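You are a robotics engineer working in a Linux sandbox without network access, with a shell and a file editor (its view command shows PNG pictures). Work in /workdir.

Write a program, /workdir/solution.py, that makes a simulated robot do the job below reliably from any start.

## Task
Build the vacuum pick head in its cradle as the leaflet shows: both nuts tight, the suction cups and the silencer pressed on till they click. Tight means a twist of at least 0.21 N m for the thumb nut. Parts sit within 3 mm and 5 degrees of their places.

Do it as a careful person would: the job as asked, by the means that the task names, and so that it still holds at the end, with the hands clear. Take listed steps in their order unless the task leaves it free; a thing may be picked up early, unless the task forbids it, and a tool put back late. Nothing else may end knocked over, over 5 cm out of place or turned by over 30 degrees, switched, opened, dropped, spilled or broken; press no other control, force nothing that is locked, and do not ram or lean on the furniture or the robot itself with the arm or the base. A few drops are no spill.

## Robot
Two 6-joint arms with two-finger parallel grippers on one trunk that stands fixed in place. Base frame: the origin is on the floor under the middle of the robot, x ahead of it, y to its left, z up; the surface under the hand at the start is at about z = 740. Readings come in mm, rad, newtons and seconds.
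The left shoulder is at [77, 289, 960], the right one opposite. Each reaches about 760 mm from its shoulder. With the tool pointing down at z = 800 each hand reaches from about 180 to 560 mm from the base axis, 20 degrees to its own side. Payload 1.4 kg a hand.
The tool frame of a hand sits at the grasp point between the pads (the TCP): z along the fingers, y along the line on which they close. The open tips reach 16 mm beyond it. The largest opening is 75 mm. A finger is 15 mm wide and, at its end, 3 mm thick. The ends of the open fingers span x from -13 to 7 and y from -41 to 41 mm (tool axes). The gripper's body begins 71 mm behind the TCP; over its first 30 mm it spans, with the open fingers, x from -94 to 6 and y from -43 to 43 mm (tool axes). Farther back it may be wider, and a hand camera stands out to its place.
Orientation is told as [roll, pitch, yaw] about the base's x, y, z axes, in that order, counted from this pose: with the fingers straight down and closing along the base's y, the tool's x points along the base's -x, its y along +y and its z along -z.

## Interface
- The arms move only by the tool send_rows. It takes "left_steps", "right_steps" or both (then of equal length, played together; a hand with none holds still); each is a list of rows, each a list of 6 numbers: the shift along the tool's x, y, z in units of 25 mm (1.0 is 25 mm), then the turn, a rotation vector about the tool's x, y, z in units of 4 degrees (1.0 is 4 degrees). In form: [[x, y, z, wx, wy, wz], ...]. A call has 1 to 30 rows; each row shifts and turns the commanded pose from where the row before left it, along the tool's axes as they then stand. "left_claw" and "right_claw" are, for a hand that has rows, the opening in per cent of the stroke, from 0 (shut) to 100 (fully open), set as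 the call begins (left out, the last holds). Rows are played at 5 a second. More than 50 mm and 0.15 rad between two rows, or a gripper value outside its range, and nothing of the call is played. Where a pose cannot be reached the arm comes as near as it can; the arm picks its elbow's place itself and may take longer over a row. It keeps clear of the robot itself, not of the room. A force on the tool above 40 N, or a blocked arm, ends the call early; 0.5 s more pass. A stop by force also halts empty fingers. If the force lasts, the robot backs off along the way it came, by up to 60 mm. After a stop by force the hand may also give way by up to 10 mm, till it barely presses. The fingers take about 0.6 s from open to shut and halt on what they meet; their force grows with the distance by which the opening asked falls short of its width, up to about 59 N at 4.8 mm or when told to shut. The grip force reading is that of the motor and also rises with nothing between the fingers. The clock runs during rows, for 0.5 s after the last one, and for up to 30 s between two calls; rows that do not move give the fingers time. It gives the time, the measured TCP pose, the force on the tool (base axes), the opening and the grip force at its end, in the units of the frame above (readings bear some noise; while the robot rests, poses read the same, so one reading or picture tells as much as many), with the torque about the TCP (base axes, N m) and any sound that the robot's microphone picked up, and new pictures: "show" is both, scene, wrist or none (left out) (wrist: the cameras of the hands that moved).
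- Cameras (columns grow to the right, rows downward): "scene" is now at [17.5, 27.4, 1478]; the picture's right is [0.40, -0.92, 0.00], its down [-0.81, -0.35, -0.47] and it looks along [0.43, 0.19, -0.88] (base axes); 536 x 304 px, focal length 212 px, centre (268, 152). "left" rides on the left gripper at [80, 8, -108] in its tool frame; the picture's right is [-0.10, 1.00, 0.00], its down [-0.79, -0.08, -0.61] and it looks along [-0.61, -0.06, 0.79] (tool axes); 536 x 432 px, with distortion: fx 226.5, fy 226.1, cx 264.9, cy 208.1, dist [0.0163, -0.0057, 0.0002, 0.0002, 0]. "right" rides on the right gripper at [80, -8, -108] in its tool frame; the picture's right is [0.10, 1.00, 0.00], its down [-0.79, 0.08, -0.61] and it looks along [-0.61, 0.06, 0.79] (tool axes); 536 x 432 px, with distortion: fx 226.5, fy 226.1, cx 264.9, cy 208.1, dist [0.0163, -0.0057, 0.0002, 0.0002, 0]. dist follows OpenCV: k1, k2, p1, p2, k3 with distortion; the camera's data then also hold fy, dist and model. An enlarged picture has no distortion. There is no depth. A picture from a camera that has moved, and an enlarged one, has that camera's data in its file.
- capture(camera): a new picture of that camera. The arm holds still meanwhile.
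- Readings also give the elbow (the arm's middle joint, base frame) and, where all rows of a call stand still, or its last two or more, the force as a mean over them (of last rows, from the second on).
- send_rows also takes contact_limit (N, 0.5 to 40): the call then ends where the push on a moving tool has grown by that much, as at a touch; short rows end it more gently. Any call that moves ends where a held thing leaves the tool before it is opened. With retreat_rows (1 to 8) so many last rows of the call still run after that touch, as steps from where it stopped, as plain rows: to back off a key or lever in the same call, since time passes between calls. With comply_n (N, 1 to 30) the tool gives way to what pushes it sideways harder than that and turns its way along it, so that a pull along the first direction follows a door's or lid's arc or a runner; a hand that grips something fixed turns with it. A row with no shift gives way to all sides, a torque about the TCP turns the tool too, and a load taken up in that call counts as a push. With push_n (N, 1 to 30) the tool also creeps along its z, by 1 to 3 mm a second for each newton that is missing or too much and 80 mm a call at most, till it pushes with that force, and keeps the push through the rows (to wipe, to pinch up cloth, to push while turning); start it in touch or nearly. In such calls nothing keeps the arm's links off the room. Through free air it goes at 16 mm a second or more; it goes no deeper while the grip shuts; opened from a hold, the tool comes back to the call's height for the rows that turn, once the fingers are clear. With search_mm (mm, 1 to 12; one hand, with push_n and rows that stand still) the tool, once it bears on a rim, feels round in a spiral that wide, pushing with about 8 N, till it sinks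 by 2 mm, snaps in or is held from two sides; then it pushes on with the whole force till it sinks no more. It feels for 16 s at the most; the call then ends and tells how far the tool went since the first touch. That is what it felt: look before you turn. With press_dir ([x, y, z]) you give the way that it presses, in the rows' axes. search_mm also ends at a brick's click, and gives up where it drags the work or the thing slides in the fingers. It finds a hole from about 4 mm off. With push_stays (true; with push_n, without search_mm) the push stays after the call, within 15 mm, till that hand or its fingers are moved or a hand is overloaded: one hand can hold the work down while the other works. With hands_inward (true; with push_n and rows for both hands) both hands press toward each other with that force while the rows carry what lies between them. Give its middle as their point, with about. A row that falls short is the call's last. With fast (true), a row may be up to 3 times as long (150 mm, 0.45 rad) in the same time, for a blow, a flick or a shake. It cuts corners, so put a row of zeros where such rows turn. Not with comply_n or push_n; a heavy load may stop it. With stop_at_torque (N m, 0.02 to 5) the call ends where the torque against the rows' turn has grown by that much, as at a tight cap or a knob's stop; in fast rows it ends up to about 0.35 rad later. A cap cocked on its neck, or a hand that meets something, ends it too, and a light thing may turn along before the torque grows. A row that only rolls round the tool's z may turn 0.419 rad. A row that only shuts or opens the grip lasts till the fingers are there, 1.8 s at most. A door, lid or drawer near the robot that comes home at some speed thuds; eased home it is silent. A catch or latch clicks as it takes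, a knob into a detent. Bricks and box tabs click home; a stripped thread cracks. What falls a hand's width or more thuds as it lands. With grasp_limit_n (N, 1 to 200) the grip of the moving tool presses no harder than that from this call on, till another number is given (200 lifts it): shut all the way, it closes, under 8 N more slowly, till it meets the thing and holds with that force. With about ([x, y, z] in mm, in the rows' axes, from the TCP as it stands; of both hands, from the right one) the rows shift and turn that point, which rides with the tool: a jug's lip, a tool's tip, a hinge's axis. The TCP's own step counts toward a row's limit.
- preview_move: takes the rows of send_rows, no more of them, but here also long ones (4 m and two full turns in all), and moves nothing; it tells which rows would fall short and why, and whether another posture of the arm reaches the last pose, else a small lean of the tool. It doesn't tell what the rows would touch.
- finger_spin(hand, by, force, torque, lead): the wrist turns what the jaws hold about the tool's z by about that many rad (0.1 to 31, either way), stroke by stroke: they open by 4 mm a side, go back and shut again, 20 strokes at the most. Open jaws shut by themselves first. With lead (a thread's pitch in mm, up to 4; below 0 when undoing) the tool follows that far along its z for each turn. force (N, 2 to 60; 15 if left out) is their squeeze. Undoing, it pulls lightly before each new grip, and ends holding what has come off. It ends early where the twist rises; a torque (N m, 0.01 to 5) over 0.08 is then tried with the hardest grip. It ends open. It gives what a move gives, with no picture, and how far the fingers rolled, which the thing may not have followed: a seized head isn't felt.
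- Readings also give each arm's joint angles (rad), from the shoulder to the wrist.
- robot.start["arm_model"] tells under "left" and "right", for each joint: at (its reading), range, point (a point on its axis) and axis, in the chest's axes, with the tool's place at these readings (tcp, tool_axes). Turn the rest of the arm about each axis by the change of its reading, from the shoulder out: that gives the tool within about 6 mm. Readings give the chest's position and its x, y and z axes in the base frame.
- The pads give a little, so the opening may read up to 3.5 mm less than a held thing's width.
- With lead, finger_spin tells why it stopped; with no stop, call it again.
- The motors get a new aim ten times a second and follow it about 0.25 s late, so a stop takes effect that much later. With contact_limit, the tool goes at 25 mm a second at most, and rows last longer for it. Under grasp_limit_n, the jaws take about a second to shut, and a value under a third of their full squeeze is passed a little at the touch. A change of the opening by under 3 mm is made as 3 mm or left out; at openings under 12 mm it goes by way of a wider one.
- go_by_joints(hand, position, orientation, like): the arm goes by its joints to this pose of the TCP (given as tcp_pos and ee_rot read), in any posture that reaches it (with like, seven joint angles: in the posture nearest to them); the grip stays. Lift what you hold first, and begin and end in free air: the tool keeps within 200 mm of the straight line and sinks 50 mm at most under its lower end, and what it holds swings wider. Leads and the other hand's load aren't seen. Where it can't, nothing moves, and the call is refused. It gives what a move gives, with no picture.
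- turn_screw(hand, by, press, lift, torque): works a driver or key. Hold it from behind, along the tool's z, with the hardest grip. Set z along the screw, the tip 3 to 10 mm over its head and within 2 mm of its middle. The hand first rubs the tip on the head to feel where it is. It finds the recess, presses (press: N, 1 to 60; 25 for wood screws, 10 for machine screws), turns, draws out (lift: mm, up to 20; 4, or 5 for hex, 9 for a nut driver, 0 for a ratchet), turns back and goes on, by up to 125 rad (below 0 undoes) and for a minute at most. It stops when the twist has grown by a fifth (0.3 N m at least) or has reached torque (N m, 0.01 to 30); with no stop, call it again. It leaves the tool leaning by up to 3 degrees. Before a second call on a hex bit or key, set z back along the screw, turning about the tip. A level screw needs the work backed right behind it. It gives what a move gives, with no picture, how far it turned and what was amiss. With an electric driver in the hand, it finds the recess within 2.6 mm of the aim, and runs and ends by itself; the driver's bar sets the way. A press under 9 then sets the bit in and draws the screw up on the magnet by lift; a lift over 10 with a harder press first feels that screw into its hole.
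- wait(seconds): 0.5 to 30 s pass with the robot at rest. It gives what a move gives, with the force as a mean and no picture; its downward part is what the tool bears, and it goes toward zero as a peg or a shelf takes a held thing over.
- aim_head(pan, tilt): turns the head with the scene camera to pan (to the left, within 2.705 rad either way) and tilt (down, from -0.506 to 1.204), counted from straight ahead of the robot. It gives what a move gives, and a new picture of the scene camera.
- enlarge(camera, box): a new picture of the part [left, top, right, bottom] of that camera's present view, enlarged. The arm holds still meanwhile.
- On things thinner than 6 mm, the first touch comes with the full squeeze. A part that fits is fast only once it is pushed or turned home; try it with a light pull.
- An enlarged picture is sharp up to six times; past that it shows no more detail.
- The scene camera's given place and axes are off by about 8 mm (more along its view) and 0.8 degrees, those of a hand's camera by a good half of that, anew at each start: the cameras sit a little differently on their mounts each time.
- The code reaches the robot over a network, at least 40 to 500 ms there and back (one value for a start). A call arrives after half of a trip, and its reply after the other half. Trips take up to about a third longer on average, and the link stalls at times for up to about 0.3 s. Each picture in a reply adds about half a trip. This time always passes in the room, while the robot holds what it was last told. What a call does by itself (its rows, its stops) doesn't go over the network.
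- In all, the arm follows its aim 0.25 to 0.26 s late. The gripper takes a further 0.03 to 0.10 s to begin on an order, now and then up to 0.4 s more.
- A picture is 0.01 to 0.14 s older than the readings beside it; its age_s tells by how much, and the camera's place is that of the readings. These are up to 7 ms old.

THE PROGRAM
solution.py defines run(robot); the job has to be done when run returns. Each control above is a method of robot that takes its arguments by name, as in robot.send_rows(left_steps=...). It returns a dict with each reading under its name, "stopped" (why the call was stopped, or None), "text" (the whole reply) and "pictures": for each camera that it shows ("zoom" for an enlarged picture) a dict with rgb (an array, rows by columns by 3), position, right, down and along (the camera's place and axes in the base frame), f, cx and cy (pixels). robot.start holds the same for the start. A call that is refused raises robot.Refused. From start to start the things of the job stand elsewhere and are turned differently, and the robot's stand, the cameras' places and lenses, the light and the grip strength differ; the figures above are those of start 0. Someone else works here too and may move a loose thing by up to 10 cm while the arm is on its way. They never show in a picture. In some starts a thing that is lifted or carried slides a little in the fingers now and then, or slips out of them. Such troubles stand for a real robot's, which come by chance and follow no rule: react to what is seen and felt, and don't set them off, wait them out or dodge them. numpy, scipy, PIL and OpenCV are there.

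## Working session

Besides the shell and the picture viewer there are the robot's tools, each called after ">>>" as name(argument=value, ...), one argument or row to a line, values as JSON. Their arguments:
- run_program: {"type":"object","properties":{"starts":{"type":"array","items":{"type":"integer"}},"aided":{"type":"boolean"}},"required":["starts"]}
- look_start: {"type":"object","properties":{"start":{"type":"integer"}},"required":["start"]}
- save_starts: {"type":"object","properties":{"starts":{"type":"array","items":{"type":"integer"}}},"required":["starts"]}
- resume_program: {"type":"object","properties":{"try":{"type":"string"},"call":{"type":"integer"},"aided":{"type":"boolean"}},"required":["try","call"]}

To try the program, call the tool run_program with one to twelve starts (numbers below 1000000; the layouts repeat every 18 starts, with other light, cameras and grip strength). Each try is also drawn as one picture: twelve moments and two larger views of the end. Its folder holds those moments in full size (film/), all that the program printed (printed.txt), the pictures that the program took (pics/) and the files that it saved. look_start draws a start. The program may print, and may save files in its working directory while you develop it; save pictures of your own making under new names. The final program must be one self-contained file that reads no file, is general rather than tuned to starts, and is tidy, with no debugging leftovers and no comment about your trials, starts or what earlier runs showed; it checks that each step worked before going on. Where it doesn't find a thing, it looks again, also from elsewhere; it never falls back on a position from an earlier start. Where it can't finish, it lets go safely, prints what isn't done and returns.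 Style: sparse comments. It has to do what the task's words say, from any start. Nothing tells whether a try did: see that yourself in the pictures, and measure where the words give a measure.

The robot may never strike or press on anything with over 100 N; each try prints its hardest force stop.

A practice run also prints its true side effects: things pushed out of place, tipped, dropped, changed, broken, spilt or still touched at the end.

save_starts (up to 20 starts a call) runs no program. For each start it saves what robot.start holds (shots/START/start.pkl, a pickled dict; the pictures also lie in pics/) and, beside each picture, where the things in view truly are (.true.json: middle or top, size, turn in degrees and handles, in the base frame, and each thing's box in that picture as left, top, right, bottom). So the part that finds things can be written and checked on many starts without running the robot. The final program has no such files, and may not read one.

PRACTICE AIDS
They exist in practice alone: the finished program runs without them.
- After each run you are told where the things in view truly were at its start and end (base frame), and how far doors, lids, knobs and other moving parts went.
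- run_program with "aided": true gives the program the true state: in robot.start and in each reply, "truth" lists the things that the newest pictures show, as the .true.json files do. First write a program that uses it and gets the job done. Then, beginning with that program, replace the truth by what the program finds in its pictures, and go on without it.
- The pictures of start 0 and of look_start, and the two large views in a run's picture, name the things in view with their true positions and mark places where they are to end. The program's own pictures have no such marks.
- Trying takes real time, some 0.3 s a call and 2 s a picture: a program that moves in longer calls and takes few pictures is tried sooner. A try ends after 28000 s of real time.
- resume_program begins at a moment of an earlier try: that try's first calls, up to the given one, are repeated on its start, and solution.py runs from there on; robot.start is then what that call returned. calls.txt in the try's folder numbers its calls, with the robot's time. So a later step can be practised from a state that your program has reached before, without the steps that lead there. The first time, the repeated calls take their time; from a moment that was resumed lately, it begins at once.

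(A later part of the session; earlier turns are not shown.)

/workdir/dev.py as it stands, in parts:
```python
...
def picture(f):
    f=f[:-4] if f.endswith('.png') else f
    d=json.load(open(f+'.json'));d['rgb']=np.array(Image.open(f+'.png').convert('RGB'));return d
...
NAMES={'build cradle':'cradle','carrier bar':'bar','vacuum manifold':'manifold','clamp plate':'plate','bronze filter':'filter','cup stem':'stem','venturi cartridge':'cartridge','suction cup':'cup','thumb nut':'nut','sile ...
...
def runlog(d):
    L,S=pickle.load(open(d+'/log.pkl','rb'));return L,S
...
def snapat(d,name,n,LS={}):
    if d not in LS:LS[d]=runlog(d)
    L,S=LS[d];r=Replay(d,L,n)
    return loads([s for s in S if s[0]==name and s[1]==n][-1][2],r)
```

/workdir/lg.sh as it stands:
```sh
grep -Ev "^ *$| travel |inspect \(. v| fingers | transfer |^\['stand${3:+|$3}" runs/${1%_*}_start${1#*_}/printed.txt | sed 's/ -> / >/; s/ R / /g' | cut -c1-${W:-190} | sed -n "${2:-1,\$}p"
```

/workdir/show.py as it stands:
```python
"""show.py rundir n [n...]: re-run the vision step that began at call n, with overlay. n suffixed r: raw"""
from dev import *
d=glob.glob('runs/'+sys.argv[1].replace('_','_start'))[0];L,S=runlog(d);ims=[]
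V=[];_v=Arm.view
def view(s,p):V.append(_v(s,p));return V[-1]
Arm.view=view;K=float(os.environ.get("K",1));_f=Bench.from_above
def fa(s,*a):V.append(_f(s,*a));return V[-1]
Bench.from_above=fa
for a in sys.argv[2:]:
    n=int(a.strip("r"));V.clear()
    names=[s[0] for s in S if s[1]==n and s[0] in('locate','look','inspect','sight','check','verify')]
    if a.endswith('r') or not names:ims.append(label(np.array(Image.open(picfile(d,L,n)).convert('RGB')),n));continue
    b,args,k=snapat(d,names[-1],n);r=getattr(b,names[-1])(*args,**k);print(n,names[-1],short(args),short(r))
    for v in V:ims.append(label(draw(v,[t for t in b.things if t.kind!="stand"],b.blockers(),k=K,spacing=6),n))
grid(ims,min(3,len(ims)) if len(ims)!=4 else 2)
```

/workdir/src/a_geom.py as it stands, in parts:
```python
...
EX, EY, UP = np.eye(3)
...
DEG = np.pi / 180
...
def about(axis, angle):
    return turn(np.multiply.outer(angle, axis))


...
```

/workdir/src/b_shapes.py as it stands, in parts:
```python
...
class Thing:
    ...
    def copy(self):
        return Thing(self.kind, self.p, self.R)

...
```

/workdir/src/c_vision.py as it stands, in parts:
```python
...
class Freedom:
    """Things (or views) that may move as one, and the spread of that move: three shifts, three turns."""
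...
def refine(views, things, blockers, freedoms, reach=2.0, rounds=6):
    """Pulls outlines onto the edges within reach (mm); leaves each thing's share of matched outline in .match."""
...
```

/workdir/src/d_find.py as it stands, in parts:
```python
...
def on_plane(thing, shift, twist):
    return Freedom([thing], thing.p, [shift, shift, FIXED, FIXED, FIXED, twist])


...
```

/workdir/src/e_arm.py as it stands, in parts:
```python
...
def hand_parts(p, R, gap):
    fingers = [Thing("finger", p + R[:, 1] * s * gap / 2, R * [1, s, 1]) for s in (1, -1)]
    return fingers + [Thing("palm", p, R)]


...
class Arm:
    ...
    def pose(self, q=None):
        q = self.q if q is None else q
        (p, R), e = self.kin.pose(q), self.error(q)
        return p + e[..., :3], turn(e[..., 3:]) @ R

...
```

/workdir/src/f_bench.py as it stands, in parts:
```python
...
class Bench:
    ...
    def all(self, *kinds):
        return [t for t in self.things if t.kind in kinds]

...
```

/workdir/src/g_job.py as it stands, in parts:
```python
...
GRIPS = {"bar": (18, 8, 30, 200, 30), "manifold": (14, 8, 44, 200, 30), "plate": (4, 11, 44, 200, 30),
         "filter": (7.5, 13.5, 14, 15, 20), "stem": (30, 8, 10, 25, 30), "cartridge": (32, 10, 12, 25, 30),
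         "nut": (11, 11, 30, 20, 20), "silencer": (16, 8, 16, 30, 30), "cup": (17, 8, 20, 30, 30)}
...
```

>>> run_program(
  starts=[0,2,7,9],
  aided=true,
)

```text
start 0: the program ran to its end; ended at 303 s after 189 calls; force stops 0; side effects: head nut1 is still touched; picture: runs/019_start0/film.png
truly, at the start (base frame, mm): build cradle middle [401.0, 290.0, 764.0], turned -176.0 degrees; carrier bar middle [400.0, 405.0, 782.0], turned 0.0 degrees; vacuum manifold middle [400.0, 480.0, 758.0], turned 0.0 degrees; clamp plate middle [400.0, 555.0, 759.0], turned 0.0 degrees; bronze filter middle [297.0, -184.0, 751.0], turned -43.0 degrees; cup stem middle [534.0, 110.0, 770.0], turned -61.0 degrees; bronze filter middle [450.0, -27.0, 751.0], turned 81.0 degrees; cup stem middle [544.0, 144.0, 770.0], turned -159.0 degrees; bronze filter middle [284.0, -142.0, 751.0], turned -58.0 degrees; cup stem middle [478.0, 63.0, 770.0], turned 165.0 degrees; bronze filter middle [313.0, -65.0, 751.0], turned -93.0 degrees; cup stem middle [422.0, 83.0, 770.0], turned 42.0 degrees; venturi cartridge middle [546.0, -142.0, 769.0], turned -9.0 degrees; suction cup middle [332.0, 37.0, 758.0], turned 96.0 degrees; suction cup middle [326.0, -129.0, 758.0], turned -148.0 degrees; suction cup middle [400.0, -36.0, 758.0], turned -79.0 degrees
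truly, at the end (base frame, mm): build cradle middle [401.0, 290.0, 764.0], turned -176.0 degrees; carrier bar middle [401.0, 290.0, 798.0], turned 4.0 degrees; vacuum manifold middle [400.0, 290.0, 796.0], turned 4.0 degrees; clamp plate middle [401.0, 290.0, 812.0], turned 4.0 degrees; bronze filter middle [450.0, -27.0, 751.0], turned 81.0 degrees; cup stem middle [478.0, 63.0, 770.0], turned 165.0 degrees; cup stem middle [362.0, 288.0, 811.0], turned 66.0 degrees; venturi cartridge middle [546.0, -142.0, 769.0], turned -9.0 degrees; suction cup middle [362.0, 288.0, 839.0], turned 140.0 degrees; suction cup middle [326.0, -129.0, 758.0], turned -148.0 degrees; suction cup middle [400.0, -36.0, 758.0], turned -79.0 degrees; suction cup middle [366.0, -157.0, 758.0], turned -79.0 degrees; silencer middle [467.0, -59.0, 759.0], turned 133.0 degrees; thumb nut middle [288.0, -4.0, 754.0], turned 73.0 degrees; thumb nut middle [283.0, 282.0, 832.0], turned 18.0 degrees; kit board middle [400.0, 200.0, 747.0], turned -90.0 degrees

start 2: the program ran to its end; ended at 382 s after 266 calls; force stops 1, the hardest at 40 N; side effects: head carrier is still touched; picture: runs/019_start2/film.png
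truly, at the start (base frame, mm): build cradle middle [420.0, 250.0, 764.0], turned -90.0 degrees; carrier bar middle [400.0, 455.0, 782.0], turned 0.0 degrees; vacuum manifold middle [400.0, 530.0, 758.0], turned 0.0 degrees; clamp plate middle [400.0, 605.0, 759.0], turned 0.0 degrees; bronze filter middle [306.0, -20.0, 751.0], turned 164.0 degrees; cup stem middle [505.0, 292.0, 770.0], turned -135.0 degrees; bronze filter middle [334.0, -82.0, 751.0], turned 85.0 degrees; cup stem middle [494.0, 200.0, 770.0], turned -90.0 degrees; bronze filter middle [400.0, -72.0, 751.0], turned 57.0 degrees; cup stem middle [482.0, -50.0, 770.0], turned 7.0 degrees; bronze filter middle [295.0, 67.0, 751.0], turned -105.0 degrees; cup stem middle [337.0, 127.0, 770.0], turned 53.0 degrees; venturi cartridge middle [575.0, -83.0, 763.0], turned -127.0 degrees; suction cup middle [467.0, 22.0, 758.0], turned -1.0 degrees; suction cup middle [385.0, -111.0, 758.0], turned 135.0 degrees; suction cup middle [282.0, -147.0, 758.0], turned 115.0 degrees
truly, at the end (base frame, mm): build cradle middle [420.0, 250.0, 764.0], turned -90.0 degrees; carrier bar middle [420.0, 250.0, 798.0], turned -90.0 degrees; vacuum manifold middle [421.0, 249.0, 796.0], turned -90.0 degrees; clamp plate middle [421.0, 249.0, 812.0], turned -90.0 degrees; cup stem middle [505.0, 292.0, 770.0], turned -135.0 degrees; cup stem middle [420.0, 211.0, 811.0], turned -91.0 degrees; suction cup middle [420.0, 211.0, 839.0], turned 56.0 degrees; thumb nut middle [473.0, 384.0, 762.0], turned 31.0 degrees; thumb nut middle [333.0, -151.0, 754.0], turned 139.0 degrees; kit board middle [400.0, 250.0, 747.0], turned -90.0 degrees; head leaflet middle [697.0, 229.0, 873.0], turned -95.0 degrees

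start 7: the program ran to its end; ended at 346 s after 186 calls; force stops 0; side effects: head nut0 is still touched; picture: runs/019_start7/film.png
truly, at the start (base frame, mm): build cradle middle [325.0, 232.0, 764.0], turned 174.0 degrees; carrier bar middle [350.0, 455.0, 782.0], turned 0.0 degrees; vacuum manifold middle [350.0, 530.0, 758.0], turned 0.0 degrees; clamp plate middle [350.0, 605.0, 759.0], turned 0.0 degrees; bronze filter middle [241.0, -105.0, 751.0], turned -103.0 degrees; cup stem middle [452.0, 345.0, 770.0], turned -63.0 degrees; bronze filter middle [375.0, 53.0, 751.0], turned -46.0 degrees; cup stem middle [425.0, 16.0, 770.0], turned 151.0 degrees; bronze filter middle [289.0, 0.0, 751.0], turned -3.0 degrees; cup stem middle [541.0, 234.0, 761.0], turned -107.0 degrees; bronze filter middle [351.0, -47.0, 751.0], turned 85.0 degrees; cup stem middle [432.0, -102.0, 770.0], turned 40.0 degrees; venturi cartridge middle [546.0, -146.0, 749.0], turned 90.0 degrees; suction cup middle [228.0, 71.0, 758.0], turned 63.0 degrees; suction cup middle [223.0, -149.0, 758.0], turned -65.0 degrees; suction cup middle [291.0, -68.0, 758.0], turned -17.0 degrees
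truly, at the end (base frame, mm): build cradle middle [325.0, 232.0, 764.0], turned 174.0 degrees; carrier bar middle [325.0, 232.0, 798.0], turned -6.0 degrees; vacuum manifold middle [324.0, 232.0, 796.0], turned -6.0 degrees; clamp plate middle [325.0, 232.0, 812.0], turned -5.0 degrees; cup stem middle [362.0, 228.0, 811.0], turned -79.0 degrees; bronze filter middle [375.0, 53.0, 751.0], turned -46.0 degrees; cup stem middle [425.0, 16.0, 770.0], turned 151.0 degrees; cup stem middle [541.0, 234.0, 761.0], turned -107.0 degrees; bronze filter middle [351.0, -47.0, 751.0], turned 85.0 degrees; cup stem middle [432.0, -102.0, 770.0], turned 40.0 degrees; venturi cartridge middle [546.0, -146.0, 749.0], turned 90.0 degrees; suction cup middle [228.0, 71.0, 758.0], turned 63.0 degrees; suction cup middle [223.0, -149.0, 758.0], turned -65.0 degrees; suction cup middle [219.0, 146.0, 756.0], turned 14.0 degrees; suction cup middle [322.0, -114.0, 758.0], turned 36.0 degrees; silencer middle [410.0, -144.0, 759.0], turned 52.0 degrees

start 9: the program ran to its end; ended at 155 s after 96 calls; force stops 0; side effects: none; picture: runs/019_start9/film.png
truly, at the start (base frame, mm): build cradle middle [370.0, 250.0, 764.0], turned -90.0 degrees; carrier bar middle [350.0, 455.0, 782.0], turned 0.0 degrees; vacuum manifold middle [350.0, 530.0, 758.0], turned 0.0 degrees; clamp plate middle [350.0, 605.0, 759.0], turned 0.0 degrees; bronze filter middle [255.0, 49.0, 751.0], turned 84.0 degrees; cup stem middle [501.0, -4.0, 770.0], turned -135.0 degrees; bronze filter middle [251.0, -114.0, 751.0], turned 116.0 degrees; cup stem middle [481.0, 220.0, 770.0], turned 173.0 degrees; bronze filter middle [332.0, -22.0, 751.0], turned -33.0 degrees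; cup stem middle [438.0, 272.0, 770.0], turned -113.0 degrees; bronze filter middle [302.0, 61.0, 751.0], turned 116.0 degrees; cup stem middle [290.0, 129.0, 770.0], turned -128.0 degrees; venturi cartridge middle [429.0, -120.0, 769.0], turned -58.0 degrees; suction cup middle [417.0, -40.0, 758.0], turned 70.0 degrees; suction cup middle [262.0, 86.0, 758.0], turned -94.0 degrees; suction cup middle [240.0, -69.0, 758.0], turned -45.0 degrees
truly, at the end (base frame, mm): build cradle middle [370.0, 250.0, 764.0], turned -90.0 degrees; carrier bar middle [370.0, 250.0, 798.0], turned -90.0 degrees; vacuum manifold middle [370.0, 250.0, 796.0], turned -90.0 degrees; clamp plate middle [350.0, 605.0, 759.0], turned 0.0 degrees; cup stem middle [501.0, -4.0, 770.0], turned -135.0 degrees; cup stem middle [481.0, 220.0, 770.0], turned 173.0 degrees; cup stem middle [370.0, 289.0, 811.0], turned -115.0 degrees; bronze filter middle [302.0, 61.0, 751.0], turned 116.0 degrees; cup stem middle [290.0, 129.0, 770.0], turned -128.0 degrees; venturi cartridge middle [429.0, -120.0, 769.0], turned -58.0 degrees; suction cup middle [417.0, -40.0, 758.0], turned 70.0 degrees; suction cup middle [262.0, 86.0, 758.0], turned -94.0 degrees; suction cup middle [240.0, -69.0, 758.0], turned -45.0 degrees; suction cup middle [335.0, 19.0, 758.0], turned 117.0 degrees; silencer middle [250.0, -148.0, 759.0], turned -172.0 degrees; thumb nut middle [254.0, 6.0, 754.0], turned -75.0 degrees
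```

```bash
cd /workdir; for s in 0 2 7 9; do echo == $s; sh lg.sh 019_$s '' 'reach|sight|locate|work|look|inspect|bring|release' | tail -22; done
```

```text
== 0
14-25 pick (L bar[412.9,406.1,797.5]/2.0 g0) >  
30-36 seat_bar (L bar[416.6,291.7,762.0]) >True  
41-53 pick (L manifold[412.2,480.4,794.6]/2.7 g0) >  
 58-63 enter (L manifold[416.6,291.7,784.0] 50) >True  
58-68 insert (L manifold[416.6,291.7,784.0] 50) >True  
no way filter
73-83 pick (L stem[433.7,85.5,775.6] g0) >  
 87-92 enter (L stem[378.7,289.6,796.5] 11.50) >True  
87-94 insert (L stem[378.7,289.6,796.5] 11.50) >True  
99-108 pick (L plate[415.4,556.1,799.8] g0) >  
 118-124 enter (L plate[416.6,291.7,808.0] 28.50) >True  
118-128 insert (L plate[416.6,291.7,808.0] 28.50) >True  
133-140 pick (L cup[345.2,39.6,772.6]/1.3 g0) >  
169-176 pick (L nut[283.2,-81.8,775.4]/1.6 g0) >  
[1.0,-0.9,7.0] 0.9179487179487179
real 529 cpu 43
== 2
14-24 pick (L bar[396.0,453.8,798.8]/2.5 g0) >  3s
29-52 seat_bar (L bar[417.4,250.2,762.0]) >True  
57-72 pick (L manifold[398.2,528.6,798.1]/2.6 g0) >  
 77-83 enter (L manifold[417.4,250.2,784.0] 50) >True  
77-97 insert (L manifold[417.4,250.2,784.0] 50) >True  
no way filter
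102-111 pick (L stem[490.8,200.7,776.7] g10) >  
 115-120 enter (L stem[417.1,212.2,796.5] 11.50) >True  
115-122 insert (L stem[417.1,212.2,796.5] 11.50) >True  
127-135 pick (L plate[397.2,601.5,799.0]/1.9 g10) >  
 143-151 enter (L plate[417.4,250.2,808.0] 28.50) >True  
143-164 insert (L plate[417.4,250.2,808.0] 28.50) >True  
169-177 pick (L cup[391.3,-12.3,771.5] g10) >  
213-226 pick (L nut[281.3,-67.8,774.0]/1.2 g10) >  
[2.2,-0.9,-1.8] 0.2153846153846154
real 823 cpu 54
== 7
14-24 pick (L bar[348.8,453.5,799.4]/2.3 g0) >  3s
29-35 seat_bar (L bar[326.1,230.4,762.0]) >True  
40-47 pick (L manifold[349.6,529.4,796.0] g0) >  
 52-55 enter (L manifold[326.1,230.4,784.0] 50) >True  
52-61 insert (L manifold[326.1,230.4,784.0] 50) >True  
no way filter
66-74 pick (L stem[451.4,342.1,774.5] g0) >  
 78-80 enter (L stem[363.9,226.5,796.5] 11.50) >True  
78-82 insert (L stem[363.9,226.5,796.5] 11.50) >True  
87-97 pick (L plate[350.0,601.1,802.3]/0.9 g0) >  
 106-115 enter (L plate[326.1,230.4,808.0] 28.50) >True  
106-128 insert (L plate[326.1,230.4,808.0] 28.50) >True  
133-140 pick (L cup[291.5,-70.8,772.1]/1.9 g0) >  
164-175 pick (L nut[327.5,26.0,778.5]/1.0 g0) >  
[2.2,-2.8,5.3] 0.9504504504504504
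real 704 cpu 57
== 9
14-28 pick (L bar[347.7,459.2,800.3]/1.9 g0) >  
33-38 seat_bar (L bar[363.9,254.3,762.0]) >True  
43-50 pick (L manifold[346.8,533.7,796.3]/1.8 g0) >  
 55-61 enter (L manifold[363.9,254.3,784.0] 50) >True  
55-70 insert (L manifold[363.9,254.3,784.0] 50) >True  
no way filter
75-84 pick (L stem[429.7,275.7,776.3] g0) >  
 88-90 enter (L stem[364.6,292.3,796.5] 11.50) >True  
88-92 insert (L stem[364.6,292.3,796.5] 11.50) >True  
Traceback (most recent call last):
  File "solution.py", line 1545, in harness
    try:f(r)
        ~^^^
  File "solution.py", line 1563, in job
    (c,arm,grip,_),thing=min(((b.transfer(t,[goal],pitches,[b.left]),t) for t in b.all(goal.kind) if t not in b.built),key=lambda o:o[0][0])
                         ~~~^^^^^^^^^^^^^^^^^^^^^^^^^^^^^^^^^^^^^^^^^^^^^^^^^^^^^^^^^^^^^^^^^^^^^^^^^^^^^^^^^^^^^^^^^^^^^^^^^^^^^^^^^^^^^^^^
ValueError: min() iterable argument is empty
real 282 cpu 31
```

```bash
cd /workdir && W=420 sh lg.sh 019_0 '' 'reach|locate|release|bring' | sed -n '/pick (L cup/,$p'; echo; for s in 2 7; do W=330 sh lg.sh 019_$s '' 'reach|locate|release|bring' | sed -n '/pick (L nut/,$p' | tail -12; done
```

```text
133-140 pick (L cup[345.2,39.6,772.6]/1.3 g0) >  
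 143-143 sight  >(0.99 0.88) off [-4.5,1.0,29.0] tilt [0.6,0.0] miss 4.62 grip [-2.1,-0.3,24.1] [-0.3,-0.0] 
148-148 sight  >(0.99 0.92) off [1.6,-0.5,11.9] tilt [0.0,0.0] miss 1.68 grip [-1.3,-0.2,22.8] [-0.1,0.0] 
150-150 sight  >(1.00 0.90) off [-0.1,-0.1,11.6] tilt [-0.2,0.1] miss 0.13 grip [-1.2,-0.2,22.8] [-0.2,0.1] 
151-151 work  >1.39 off [-0.8,0.8,1.4] tilt [-0.1,-0.3] F [-1.7,0.1,1.1]  
152-152 sight  >(0.99 0.92) off [-0.5,1.6,2.1] tilt [-0.0,-0.2] miss 1.69 grip [-1.2,-0.2,22.8] [-0.1,0.1] 
155-155 sight  >(1.00 0.88) off [-0.1,1.2,9.4] tilt [-0.1,-0.1] miss 1.22 grip [-1.2,-0.2,22.8] [-0.2,0.1] 
156-156 work  >1.28 off [0.3,0.7,1.3] tilt [-0.4,-0.2] F [-2.3,0.0,0.0]  
157-157 sight  >(1.00 0.97) off [0.3,0.3,1.5] tilt [-0.5,-0.2] miss 0.47 grip [-1.2,-0.2,22.8] [-0.2,0.1] 
158-158 work  >-3.91 off [0.1,0.5,-3.9] tilt [-0.0,-0.1] F [2.2,-0.2,0.9]  
159-159 work  >-11.23 off [-0.3,0.3,-11.2] tilt [-0.0,-0.3] F [-1.6,0.1,5.5]  
160-160 work  >-11.69 off [-0.3,1.7,-11.7] tilt [0.2,-0.2] F [5.0,0.5,12.6]  
161-161 work  >-13.68 off [-1.0,0.1,-13.7] tilt [-0.0,-0.1] F [-2.3,0.3,16.8] heard: snap 
162-162 work  >-13.81 off [-0.9,1.5,-13.8] tilt [0.1,-0.2] F [2.1,0.0,21.1]  
163-163 work  >-14.88 off [0.2,-0.1,-14.9] tilt [-0.1,-0.3] F [3.4,-1.1,23.8]  
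164-164 sight  >(0.99 0.87) off [1.9,-0.4,-13.8] tilt [-0.1,-0.7] miss 1.91 grip [-1.2,-0.1,22.7] [-0.2,0.0] 
 171-171 look (L nut[286.7,-85.4,747.1]) >0.94  
 176-176 inspect  >0.97  
169-176 pick (L nut[283.2,-81.8,775.4]/1.6 g0) >  
 179-179 sight  >(0.92 0.92) off [-0.2,2.2,31.7] tilt [-0.5,-0.9] miss 2.23 grip [-0.0,-0.1,15.6] [-0.8,0.5] 
183-183 sight  >(0.95 0.92) off [0.4,0.3,20.3] tilt [0.2,-0.5] miss 0.46 grip [0.0,-0.2,15.6] [-0.7,0.7] 
184-184 work  >11.83 off [-0.1,0.1,11.8] tilt [-0.1,0.3] F [2.4,-0.6,-2.5]  
185-185 sight  >(0.94 0.92) off [0.0,0.0,11.3] tilt [0.1,0.2] miss 0.05 grip [-0.1,-0.2,15.7] [-0.6,0.9] 
[1.0,-0.9,7.0] 0.9179487179487179
real 529 cpu 43

238-238 work  >8.93 off [0.0,-1.5,8.9] tilt [-0.1,0.4] F [-2.7,-0.5,0.1] stops so far: 1, the hardest at 40 N 
239-239 sight  >(0.87 0.90) off [-0.1,-1.9,9.4] tilt [-0.3,1.0] miss 1.87 grip [2.7,0.0,21.4] [-11.5,0.1] 
245-245 sight  >(0.92 0.93) off [-0.9,-0.2,21.8] tilt [0.2,-0.1] miss 0.93 grip [2.5,0.0,21.6] [-11.4,0.0] 
246-246 work  >18.39 off [-1.4,3.9,18.4] tilt [0.3,-0.9] F [-2.5,0.0,3.8] stops so far: 1, the hardest at 40 N 
247-247 sight  >(0.82 0.87) off [-0.7,1.5,20.0] tilt [-2.5,11.1] miss 1.66 grip [5.3,0.2,19.7] [-23.1,0.6] 
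253-253 sight  >(0.85 0.84) off [0.1,-3.7,20.0] tilt [-0.2,0.6] miss 3.73 grip [5.9,0.2,19.0] [-23.4,0.8] 
257-257 sight  >(0.84 0.84) off [1.2,-1.7,21.3] tilt [-0.5,0.2] miss 2.08 grip [5.9,0.1,19.0] [-23.5,1.2] 
260-260 sight  >(0.90 0.86) off [0.7,0.4,22.0] tilt [-0.4,-0.1] miss 0.80 grip [6.2,0.1,18.6] [-23.6,1.4] 
261-261 work  >20.92 off [-0.1,4.1,20.9] tilt [0.4,-0.9] F [-3.1,0.5,6.2] stops so far: 1, the hardest at 40 N 
262-262 sight  >(0.90 0.85) off [-1.5,3.7,21.5] tilt [-0.0,0.9] miss 4.02 grip [6.6,0.0,18.2] [-25.3,1.6] 
[2.2,-0.9,-1.8] 0.2153846153846154
real 823 cpu 54
164-175 pick (L nut[327.5,26.0,778.5]/1.0 g0) >  
 178-178 sight  >(0.97 0.85) off [1.9,-2.1,38.3] tilt [-0.4,0.4] miss 2.86 grip [1.1,-0.0,19.5] [-0.7,0.1] 
180-180 sight  >(0.95 0.86) off [0.2,-1.2,23.2] tilt [-0.3,0.4] miss 1.24 grip [1.2,-0.1,19.4] [-0.8,0.2] 
181-181 work  >9.17 off [-0.6,-0.2,9.2] tilt [0.4,-0.1] F [-0.8,0.1,0.9]  
182-182 sight  >(0.93 0.91) off [-0.4,-0.4,9.3] tilt [0.2,-0.0] miss 0.54 grip [1.0,-0.0,19.6] [-0.6,0.2] 
[2.2,-2.8,5.3] 0.9504504504504504
real 704 cpu 57
```

```bash
cd /workdir && for s in 0 7 2; do grep -v '^ *$' runs/019_start$s/printed.txt | tail -7 | grep -v ' sight \| work \| reach ' | cut -c1-520; echo; done; export OMP_NUM_THREADS=1; python - <<'E'
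from dev import *
for s in (0,7):
    L,S=runlog(f'runs/019_start{s}')
    for n,l in enumerate(L):
        if l and l[0]=='finger_spin':print(s,n,[x[2]['t'] for x in L[n-2:n] if 't' in x[2]],l[2]['t'],l[2]['left_tcp_pos'],l[2]['left_ee_rot'],l[2]['left_finger_gap'],l[2]['left_moment'],l[2]['stopped'])
print({k:v for k,v in L[-3][2].items() if k not in('truth','text') and not k.startswith(('right','chest'))})
E
W=200 sh lg.sh 019_7 '' 'reach|locate|release|bring' | sed -n '/pick (L cup/,/look/p';W=200 sh lg.sh 019_2 '' 'reach|locate|release|bring' | sed -n '/pick (L cup/,/238/p' | sed 's/stops so.*//'
```

```text
301.5 fingers rolled: 1.972 | strokes: 5 | stopped: the arm has no room for the strokes [5.5,2.3,4.7]
[1.0,-0.9,7.0] 0.9179487179487179
real 529 cpu 43

344.0 fingers rolled: 1.798 | strokes: 5 | stopped: the arm has no room for the strokes [-1.5,-7.3,-5.5]
[2.2,-2.8,5.3] 0.9504504504504504
real 704 cpu 57

381.4 stops so far: 1, the hardest at 40 N | fingers rolled: 1.745 | strokes: 2 | stopped: the grip shut on nothing [0.5,1.4,10.7]
[2.2,-0.9,-1.8] 0.2153846153846154
real 823 cpu 54

0 187 [262.9] 301.5 [280.5, 275.2, 840.2] [-0.004, 0.052, -2.381] 27.6 [-0.03, 0.03, 0.0] the arm has no room for the strokes
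7 184 [306.1] 344.0 [435.3, 216.3, 833.2] [0.024, 0.026, -2.376] 28.5 [-0.05, 0.06, 0.0] the arm has no room for the strokes
{'stopped': 'the arm has no room for the strokes', 't': 344.0, 'left_tcp_pos': [435.3, 216.3, 833.2], 'left_ee_rot': [0.024, 0.026, -2.376], 'left_force': [1.5, 0.9, 0.7], 'left_moment': [-0.05, 0.06, 0.0], 'left_finger_gap': 28.5, 'left_grip_force': 12.5, 'left_joint angles': [0.326, 0.45, 0.0, 1.88, 0.777, 1.583, -2.049], 'left_elbow': [188.1, 257.1, 1198.0], 'head pan, tilt': [-0.002, 1.1], 'fingers rolled': 1.798, 'strokes': 5, 'pictures': {}}
133-140 pick (L cup[291.5,-70.8,772.1]/1.9 g0) >  
 143-143 sight  >(0.93 0.82) off [0.5,0.6,28.3] tilt [-0.3,-1.1] miss 0.81 grip [-1.6,0.8,24.1] [-0.0,-3.1] 
145-145 sight  >(0.99 0.89) off [-0.4,0.4,11.9] tilt [0.5,-0.6] miss 0.60 grip [-0.8,0.9,23.0] [0.1,-3.2] 
146-146 work  >0.89 off [0.1,0.8,0.9] tilt [0.3,0.7] F [4.3,0.1,-1.0]  
147-147 sight  >(0.97 0.88) off [-0.8,0.9,0.7] tilt [0.3,0.6] miss 1.16 grip [-0.8,0.9,22.9] [0.2,-3.2] 
150-150 sight  >(0.99 0.87) off [0.5,-0.1,7.6] tilt [0.3,0.1] miss 0.50 grip [-0.8,0.9,22.9] [0.1,-3.2] 
151-151 work  >5.65 off [0.2,0.7,5.6] tilt [-0.3,0.2] F [-1.9,0.4,-0.2]  
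152-152 sight  >(0.99 0.86) off [0.3,0.7,6.3] tilt [-0.3,0.6] miss 0.76 grip [-0.8,0.9,22.9] [0.1,-3.1] 
153-153 work  >2.60 off [-1.0,0.8,2.6] tilt [0.4,-0.0] F [-0.9,0.5,0.6]  
154-154 work  >-3.60 off [-0.8,0.7,-3.6] tilt [-0.1,0.1] F [-0.3,0.4,0.9]  
155-155 work  >-4.99 off [0.2,0.8,-5.0] tilt [0.0,-0.0] F [-3.0,0.9,10.5]  
156-156 work  >-5.48 off [-0.0,0.9,-5.5] tilt [0.0,-0.1] F [1.6,-0.2,16.6]  
157-157 work  >-6.37 off [-0.9,1.2,-6.4] tilt [0.1,-0.0] F [-0.8,1.1,21.6]  
158-158 work  >-6.47 off [-0.2,0.9,-6.5] tilt [-0.0,-0.2] F [-0.4,0.5,23.4]  
159-159 sight  >(0.95 0.89) off [0.2,0.7,-4.2] tilt [-0.6,2.1] miss 0.76 grip [-1.1,0.2,22.5] [1.1,-1.1] 
 166-166 look (L nut[328.0,24.4,746.4]) >0.92  
169-177 pick (L cup[391.3,-12.3,771.5] g10) >  
 180-180 sight  >(1.00 0.78) off [1.7,2.3,29.3] tilt [-0.5,-0.9] miss 2.85 grip [1.2,-0.3,26.5] [-9.8,0.4] 
182-182 sight  >(1.00 0.87) off [0.2,0.3,10.2] tilt [-0.3,0.4] miss 0.37 grip [2.0,-0.3,25.5] [-10.0,0.5] 
183-183 work  >-1.20 off [-2.1,-1.2,-1.2] tilt [0.3,0.5] F [3.2,-1.3,0.9]  
184-184 sight  >(1.00 0.95) off [-2.0,-1.3,-0.7] tilt [0.3,0.5] miss 2.36 grip [2.1,-0.3,25.4] [-10.0,0.5] 
190-190 sight  >(0.99 0.85) off [-1.6,0.4,12.6] tilt [-0.1,-0.2] miss 1.61 grip [2.0,-0.3,25.4] [-9.9,0.5] 
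193-193 sight  >(1.00 0.88) off [-0.1,0.2,11.9] tilt [-0.0,0.1] miss 0.20 grip [2.0,-0.3,25.4] [-9.9,0.5] 
194-194 work  >4.95 off [0.4,2.5,4.9] tilt [-0.3,-0.4] F [-2.3,0.5,1.2]  
195-195 sight  >(1.00 0.90) off [2.1,2.9,4.8] tilt [-0.3,-0.4] miss 3.60 grip [2.0,-0.3,25.5] [-10.0,0.5] 
199-199 sight  >(0.99 0.87) off [0.4,0.6,12.9] tilt [-0.0,-0.3] miss 0.75 grip [2.0,-0.3,25.4] [-9.9,0.5] 
200-200 work  >6.23 off [-0.4,-0.4,6.2] tilt [0.1,-0.0] F [-1.7,-0.1,0.8]  
201-201 sight  >(1.00 0.94) off [0.1,-0.7,6.0] tilt [0.2,0.1] miss 0.69 grip [2.1,-0.3,25.4] [-10.0,0.4] 
202-202 work  >-2.68 off [0.1,-1.2,-2.7] tilt [0.2,0.6] F [-3.0,-0.6,2.5]  
203-203 work  >-2.95 off [0.4,0.1,-2.9] tilt [-0.1,-0.0] F [1.0,-0.2,9.0]  
204-204 work  >-2.64 off [0.2,0.4,-2.6] tilt [-0.1,-0.0] F [-0.7,-0.1,15.8]  
205-205 work  >-2.84 off [0.3,0.6,-2.8] tilt [-0.1,-0.2] F [1.4,-1.6,19.3]  
206-206 work  >-2.54 off [0.5,1.0,-2.5] tilt [-0.1,-0.2] F [-2.8,0.8,22.9]  
207-207 work  >-3.34 off [0.2,0.4,-3.3] tilt [-0.1,-0.2] F [-1.0,-0.1,26.8]  
208-208 sight  >(1.00 0.97) off [0.9,1.9,-3.1] tilt [0.1,-0.3] miss 2.13 grip [2.0,-0.2,25.4] [-9.9,0.3] 
 215-215 look (L nut[281.5,-69.8,747.2]) >0.93  
 226-226 inspect  >0.96  
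213-226 pick (L nut[281.3,-67.8,774.0]/1.2 g10) >  
 229-229 sight  >(0.91 0.87) off [-1.3,-0.8,40.2] tilt [-0.5,-1.1] miss 1.55 grip [2.3,0.0,22.0] [-11.0,0.1] 
231-231 sight  >(0.93 0.93) off [-1.8,0.2,22.4] tilt [-0.4,0.2] miss 1.82 grip [2.4,0.1,21.8] [-11.0,0.1] 
234-234 sight  >(0.94 0.93) off [1.5,-0.5,19.6] tilt [0.0,0.3] miss 1.57 grip [2.4,0.0,21.8] [-11.0,0.0] 
237-237 sight  >(0.93 0.93) off [-0.1,0.8,21.7] tilt [0.2,-0.2] miss 0.81 grip [2.4,0.1,21.8] [-11.0,0.1] 
238-238 work  >8.93 off [0.0,-1.5,8.9] tilt [-0.1,0.4] F [-2.7,-0.5,0.1] 
```

```bash
cd /workdir && export OMP_NUM_THREADS=1; cat > show2.sh <<'E'
# usage: show2.sh "019_7 145 159" "019_2 237" ... -> tmp/a.png
i=0; for a in "$@"; do python show.py $a; cp tmp/a.png tmp/s$i.png; i=$((i+1)); done
python -c "
from PIL import Image
I=[Image.open(f'tmp/s{k}.png') for k in range($i)];W=Image.new('RGB',(max(i.width for i in I),sum(i.height for i in I)));y=0
for i in I:W.paste(i,(0,y));y+=i.height
W.save('tmp/a.png')"
E
sh show2.sh "019_7 145 159 185r" "019_2 208 239 262" >/dev/null; grep -n -B3 -A3 -m1 'stops so' runs/019_start2/printed.txt | cut -c1-330
```

```text
184-234-234 sight  -> (0.94 0.93) off [1.5,-0.5,19.6] tilt [0.0,0.3] miss 1.57 grip [2.4,0.0,21.8] [-11.0,0.0] 
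185-235-236 reach  -> 0.68 [0.5,0.4,0.4] 
186-237-237 sight  -> (0.93 0.93) off [-0.1,0.8,21.7] tilt [0.2,-0.2] miss 0.81 grip [2.4,0.1,21.8] [-11.0,0.1] 
187:238-238 work  -> 8.93 off [0.0,-1.5,8.9] tilt [-0.1,0.4] F [-2.7,-0.5,0.1] stops so far: 1, the hardest at 40 N 
188-239-239 sight  -> (0.87 0.90) off [-0.1,-1.9,9.4] tilt [-0.3,1.0] miss 1.87 grip [2.7,0.0,21.4] [-11.5,0.1] 
189-241-244 reach  -> 0.40 [0.0,-0.3,1.2] 
190-245-245 sight  -> (0.92 0.93) off [-0.9,-0.2,21.8] tilt [0.2,-0.1] miss 0.93 grip [2.5,0.0,21.6] [-11.4,0.0] 
```

View /workdir/tmp/a.png

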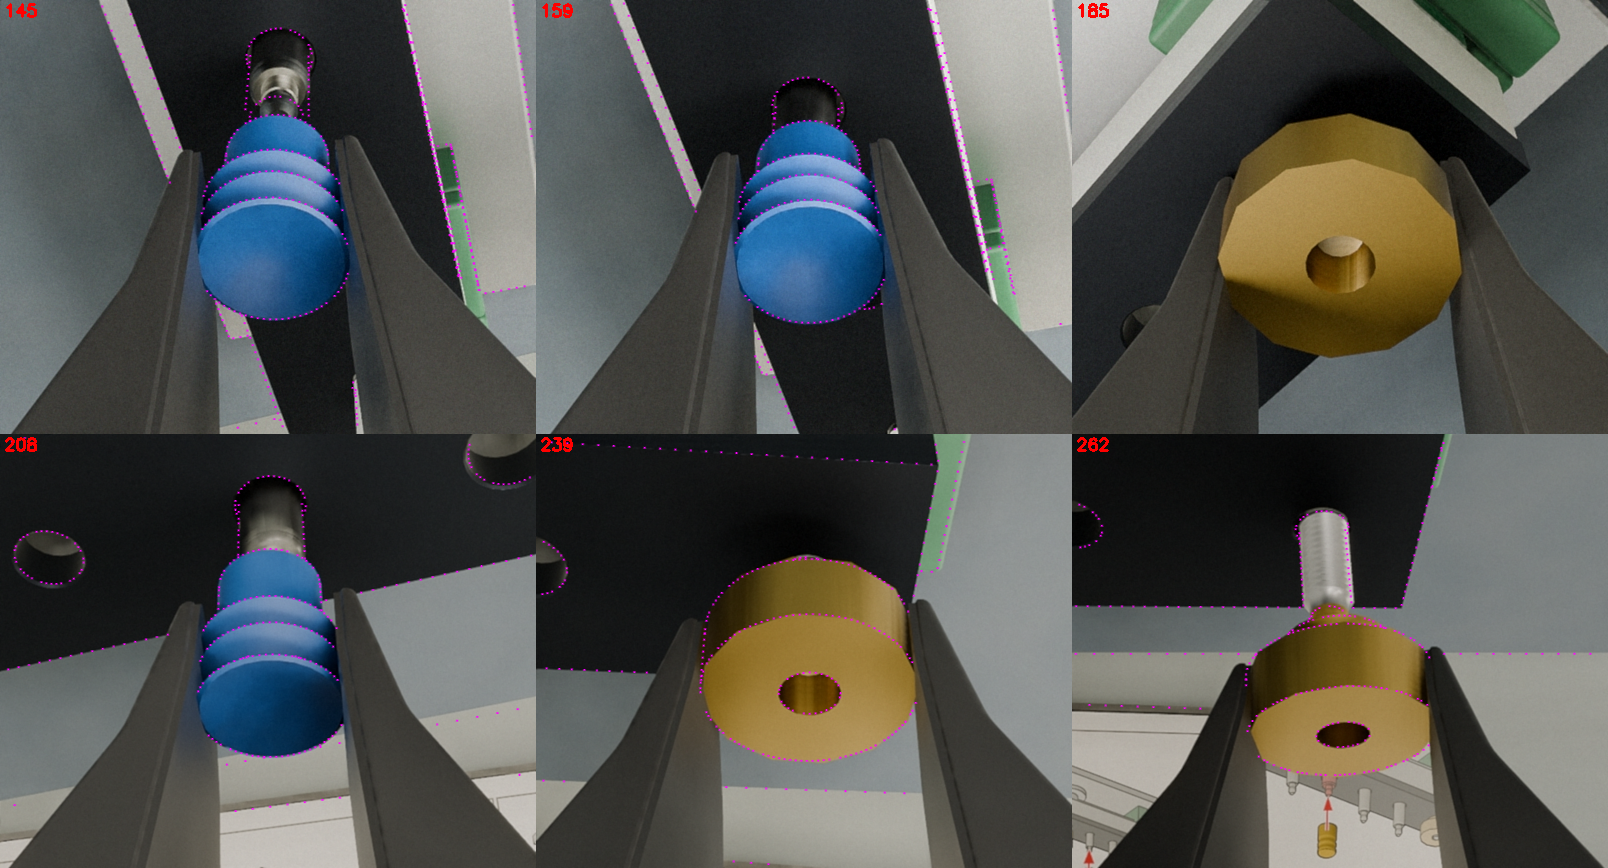

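```bash
cd /workdir && export OMP_NUM_THREADS=1; cat > t27.py <<'E'
from dev import *
np.set_printoptions(precision=1)
for s in (0,2,7,9):
    d=f'runs/019_start{s}';L,S=runlog(d)
    for n,l in enumerate(L):
        if l and isinstance(l[2],dict) and (l[2].get('stopped') or 'heard' in l[2].get('text','')):print('  ',n,l[2].get('stopped'),l[2].get('heard'),l[2]['left_tcp_pos'])
    for nm,n,_ in S:
        if nm!='look':continue
        b,(arm,t),k=snapat(d,nm,n);
        ns=[x[1] for x in S if x[0]=='sight' and x[1]>n][:3];a2=snapat(d,'sight',ns[-1])[1][0]
        exp=GRIPS[t.kind];pin=a2.grip[0]+a2.grip[1]@(UP*exp[0])-UP*exp[1]
        # true camera height from the locate picture
        b.robot.n=n-1;v=arm.picture();z0=v.p.copy()
        T=[]
        for x in L[n-1][2]['truth']:
            if x['name'] in NAMES and not x.get('tilt'):T.append(Thing(NAMES[x['name']],np.r_[x['centre'][:2],x['foot_top_z'][0]],about(UP,x['yaw']*DEG)))
        off=np.median([min((m.p-x.p for m in b.all(x.kind)),key=norm) for x in T if b.all(x.kind)],0)*[1,1,0]
        for x in T:x.p+=off
        H=hand_parts(*arm.pose(),arm.gap);p0=H[2].p.copy();f=Freedom([v]+H,p0,[9]*3+[.05]*3)
        for r in(5,3,2):m=refine([v],T,H,[f]+[on_plane(x,.3,.005) for x in T],r,5)
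        print(s,t.kind,'pinch err',pin,'hand true-est',H[2].p-p0,'sd',np.sqrt(np.diag(f.doubt))[:3],round(m,2),len(T))
    print('mount',arm.mount[0],arm.lens[0])
E
python t27.py
```

```text
   161 None snap [361.6, 287.6, 844.8]
   187 the arm has no room for the strokes None [280.5, 275.2, 840.2]
0 bar pinch err [ 0.3  0.2 -1.1] hand true-est [-1.8 -1.5  0. ] sd [0.3 0.2 0.2] 0.82 16
0 manifold pinch err [-0.9  0.  -0.5] hand true-est [-1.3 -2.5 -0.2] sd [0.3 0.3 0.3] 0.8 16
0 stem pinch err [-0.2  0.  -3.1] hand true-est [-0.4 -0.6 -0.1] sd [0.5 0.3 0.3] 0.81 16
0 plate pinch err [-0.  -0.   2.3] hand true-est [-2.2 -2.1 -0.1] sd [0.5 0.4 0.6] 0.8 16
0 cup pinch err [-1.3 -0.1 -2.2] hand true-est [ 0.6 -1.1  0.8] sd [0.5 0.5 0.9] 0.8 16
0 nut pinch err [-0.1 -0.  -6.4] hand true-est [ 0.6 -0.9 -0.1] sd [0.4 0.7 0.7] 0.83 16
mount [  77.5   11.8 -104.9] [226.5 226.1]
   209 stopped in row 2 (left hand): the force on the tool passed its limit at 40 N (the readings are from after the stop); the commanded pose is now the measured one snap [421.2, 218.1, 848.1]
   264 the grip shut on nothing None [419.9, 357.9, 826.3]
2 bar pinch err [-1.7  0.4  1.3] hand true-est [-4.1 -0.8 -0.1] sd [0.3 0.2 0.3] 0.78 16
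2 manifold pinch err [-0.8  0.1  0.5] hand true-est [-4.9 -0.8 -0.6] sd [0.4 0.3 0.3] 0.78 16
2 stem pinch err [-1.6 -0.   0.6] hand true-est [-1.6 -0.5 -0.1] sd [0.3 0.3 0.3] 0.81 16
2 plate pinch err [ 0.1 -0.1 -1.4] hand true-est [-5.7 -0.3 -0.4] sd [0.6 0.4 0.6] 0.83 16
2 cup pinch err [-1.  -0.2  0.8] hand true-est [ 1.2  0.7 -1.1] sd [0.4 0.4 0.2] 0.81 16
2 nut pinch err [0.3 0.1 0. ] hand true-est [ 0.8 -0.3  0.1] sd [0.4 0.7 0.8] 0.75 16
mount [  79.9   10.5 -104. ] [226.5 226.1]
   184 the arm has no room for the strokes None [435.3, 216.3, 833.2]
7 bar pinch err [ 3.1  0.1 -1.2] hand true-est [-1.1 -1.6 -0.3] sd [0.4 0.3 0.2] 0.79 14
7 manifold pinch err [-0.1  0.1  1.7] hand true-est [-1.  -1.5 -0.3] sd [0.4 0.3 0.4] 0.83 14
7 stem pinch err [-1.7 -0.1  1. ] hand true-est [-1.4 -1.1  1.8] sd [0.8 0.4 0.7] 0.78 14
7 plate pinch err [-0.6 -0.   0.1] hand true-est [-1.1 -0.7 -0.3] sd [0.7 0.4 0.8] 0.89 14
7 cup pinch err [-0.8 -0.1 -2. ] hand true-est [ 0.5  0.3 -0.5] sd [0.4 0.6 0.4] 0.72 14
7 nut pinch err [ 1.  -0.  -2.6] hand true-est [ 0.3  0.7 -0.1] sd [0.6 0.4 0.4] 0.79 13
mount [  86.9    4.5 -110.7] [226.5 226.1]
9 bar pinch err [-0.8  0.3 -1.6] hand true-est [-0.7 -0.8 -1.3] sd [0.4 0.3 0.3] 0.62 16
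9 manifold pinch err [-0.3 -0.   0.9] hand true-est [-2.6 -0.3 -2.4] sd [0.5 0.3 0.4] 0.5 16
9 stem pinch err [ 0.3  0.1 -3.1] hand true-est [-1.9  1.2 -1.3] sd [0.3 0.3 0.3] 0.91 16
mount [  78.5    8.9 -108.1] [226.5 226.1]
```

```bash
cd /workdir && export OMP_NUM_THREADS=1; cat > calls.py <<'E'
from dev import *
d=glob.glob('runs/'+sys.argv[1].replace('_','_start'))[0];L,S=runlog(d);s=sys.argv[4] if len(sys.argv)>4 else 'left'
for n in range(int(sys.argv[2]),min(len(L),int(sys.argv[3])+1)):
    nm,k,r=L[n]
    if isinstance(r,dict) and s+'_tcp_pos' in r and nm not in('capture','enlarge'):print(n,r['t'],len(k.get(s+'_steps',[])),r[s+'_tcp_pos'],r[s+'_ee_rot'],r[s+'_force'],r[s+'_moment'][2],r[s+'_finger_gap'],r[s+'_grip_force'],r.get('heard') or '',(r['stopped'] or '')[:70])
E
python calls.py 019_2 198 212; echo; python calls.py 019_0 156 175; grep -A8 'look (L nut' runs/019_start0/printed.txt | cut -c1-100; sh show2.sh "019_0 150r 157r 164r" "019_2 199r 184r 208r" > /dev/null
```

```text
198 256.3 1 [419.7, 217.9, 872.2] [0.031, -0.037, -0.237] [4.8, -0.7, 0.2] 0.01 18.5 32.3  
200 258.6 7 [418.8, 218.5, 865.8] [0.033, -0.032, -0.239] [-1.7, -0.1, 0.8] -0.08 18.5 31.8  
202 259.9 2 [418.5, 218.3, 857.5] [0.03, -0.023, -0.239] [-3.0, -0.6, 2.5] 0.05 18.5 32.5  
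203 261.0 2 [419.6, 217.9, 856.8] [0.028, -0.035, -0.239] [1.0, -0.2, 9.0] 0.03 18.5 31.8  
204 262.0 2 [419.9, 218.1, 857.1] [0.028, -0.035, -0.239] [-0.7, -0.1, 15.8] 0.04 18.5 31.4  
205 263.1 2 [420.1, 218.0, 856.8] [0.028, -0.038, -0.239] [1.4, -1.6, 19.3] 0.02 18.5 31.9  
206 264.1 2 [420.5, 217.8, 857.1] [0.029, -0.038, -0.239] [-2.8, 0.8, 22.9] 0.01 18.5 32.0  
207 265.2 2 [419.9, 218.1, 856.3] [0.028, -0.038, -0.239] [-1.0, -0.1, 26.8] 0.03 18.5 31.9  
209 266.4 5 [421.2, 218.1, 848.1] [0.028, -0.042, -0.239] [-2.7, 0.7, 0.0] -0.03 18.5 29.5 snap stopped in row 2 (left hand): the force on the tool passed its limit a
210 267.6 2 [421.3, 218.0, 848.1] [0.03, -0.042, -0.239] [-1.6, 0.4, 0.3] -0.03 29.4 0.0  
211 269.3 5 [419.9, 218.2, 882.7] [0.028, -0.028, -0.239] [1.3, -0.2, -1.2] 0.04 29.4 0.0  

156 221.7 7 [360.9, 287.4, 859.6] [0.01, -0.03, -0.108] [-2.3, 0.0, 0.0] -0.06 18.4 31.8  
158 223.3 2 [360.8, 287.2, 854.4] [0.012, -0.038, -0.106] [2.2, -0.2, 0.9] -0.05 18.4 30.9  
159 224.5 2 [361.0, 287.4, 847.2] [0.01, -0.038, -0.106] [-1.6, 0.1, 5.5] -0.02 18.4 31.2  
160 225.7 2 [361.0, 285.9, 846.8] [0.012, -0.042, -0.108] [5.0, 0.5, 12.6] -0.08 18.4 30.8  
161 226.8 2 [361.6, 287.6, 844.8] [0.012, -0.038, -0.107] [-2.3, 0.3, 16.8] -0.02 18.4 31.2 snap 
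162 228.0 2 [361.6, 286.2, 844.7] [0.012, -0.04, -0.11] [2.1, 0.0, 21.1] -0.04 18.4 31.2  
163 229.2 2 [360.4, 287.8, 843.6] [0.01, -0.037, -0.108] [3.4, -1.1, 23.8] 0.03 18.4 31.6  
165 231.2 4 [361.7, 287.6, 847.1] [0.012, -0.043, -0.108] [2.7, -0.3, 1.2] 0.01 18.4 31.6  
166 232.5 2 [362.1, 288.1, 846.9] [0.011, -0.045, -0.108] [2.0, -0.5, 2.1] 0.06 29.2 0.2  
167 234.1 4 [359.9, 287.5, 872.4] [0.01, -0.033, -0.112] [-0.9, -0.5, -2.6] 0.04 29.2 0.0  
169 239.6 16 [272.8, -101.7, 825.9] [0.007, -0.066, -1.036] [0.9, -0.3, 2.0] -0.02 44.4 0.0  
172 242.5 6 [268.7, -99.3, 786.5] [0.005, -0.044, -1.039] [-1.0, 2.1, 1.4] -0.01 44.4 0.0  
173 243.9 3 [267.0, -100.0, 771.0] [0.003, -0.049, -1.032] [1.4, -2.6, 1.6] 0.0 44.4 0.1  
174 246.2 2 [265.6, -99.2, 767.3] [0.002, -0.044, -1.031] [0.5, 0.3, 2.2] 0.03 29.2 17.2  
175 248.0 5 [263.9, -95.7, 793.9] [0.003, -0.024, -1.033] [0.2, 0.9, -3.0] -0.06 29.2 17.1  
 171-171 look (L nut[286.7,-85.4,747.1]) -> 0.94  
 172-172 reach  -> 1.36 [1.3,0.2,0.7] 
 173-173 reach  -> 0.97 [-0.5,-0.4,-0.7] 
 174-174 fingers (0 20) ->  29.2 
 176-176 inspect  -> 0.97  
169-176 pick (L nut[283.2,-81.8,775.4]/1.6 g0) ->   
 177-177 travel (L [0.1,0.1,2.2,0.8,1.6,0.1]) ->   
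 178-178 locate  -> v0.78  
 179-179 sight  -> (0.92 0.92) off [-0.2,2.2,31.7] tilt [-0.5,-0.9] miss 2.23 grip [-0.0,-0.1,15.6] 
```

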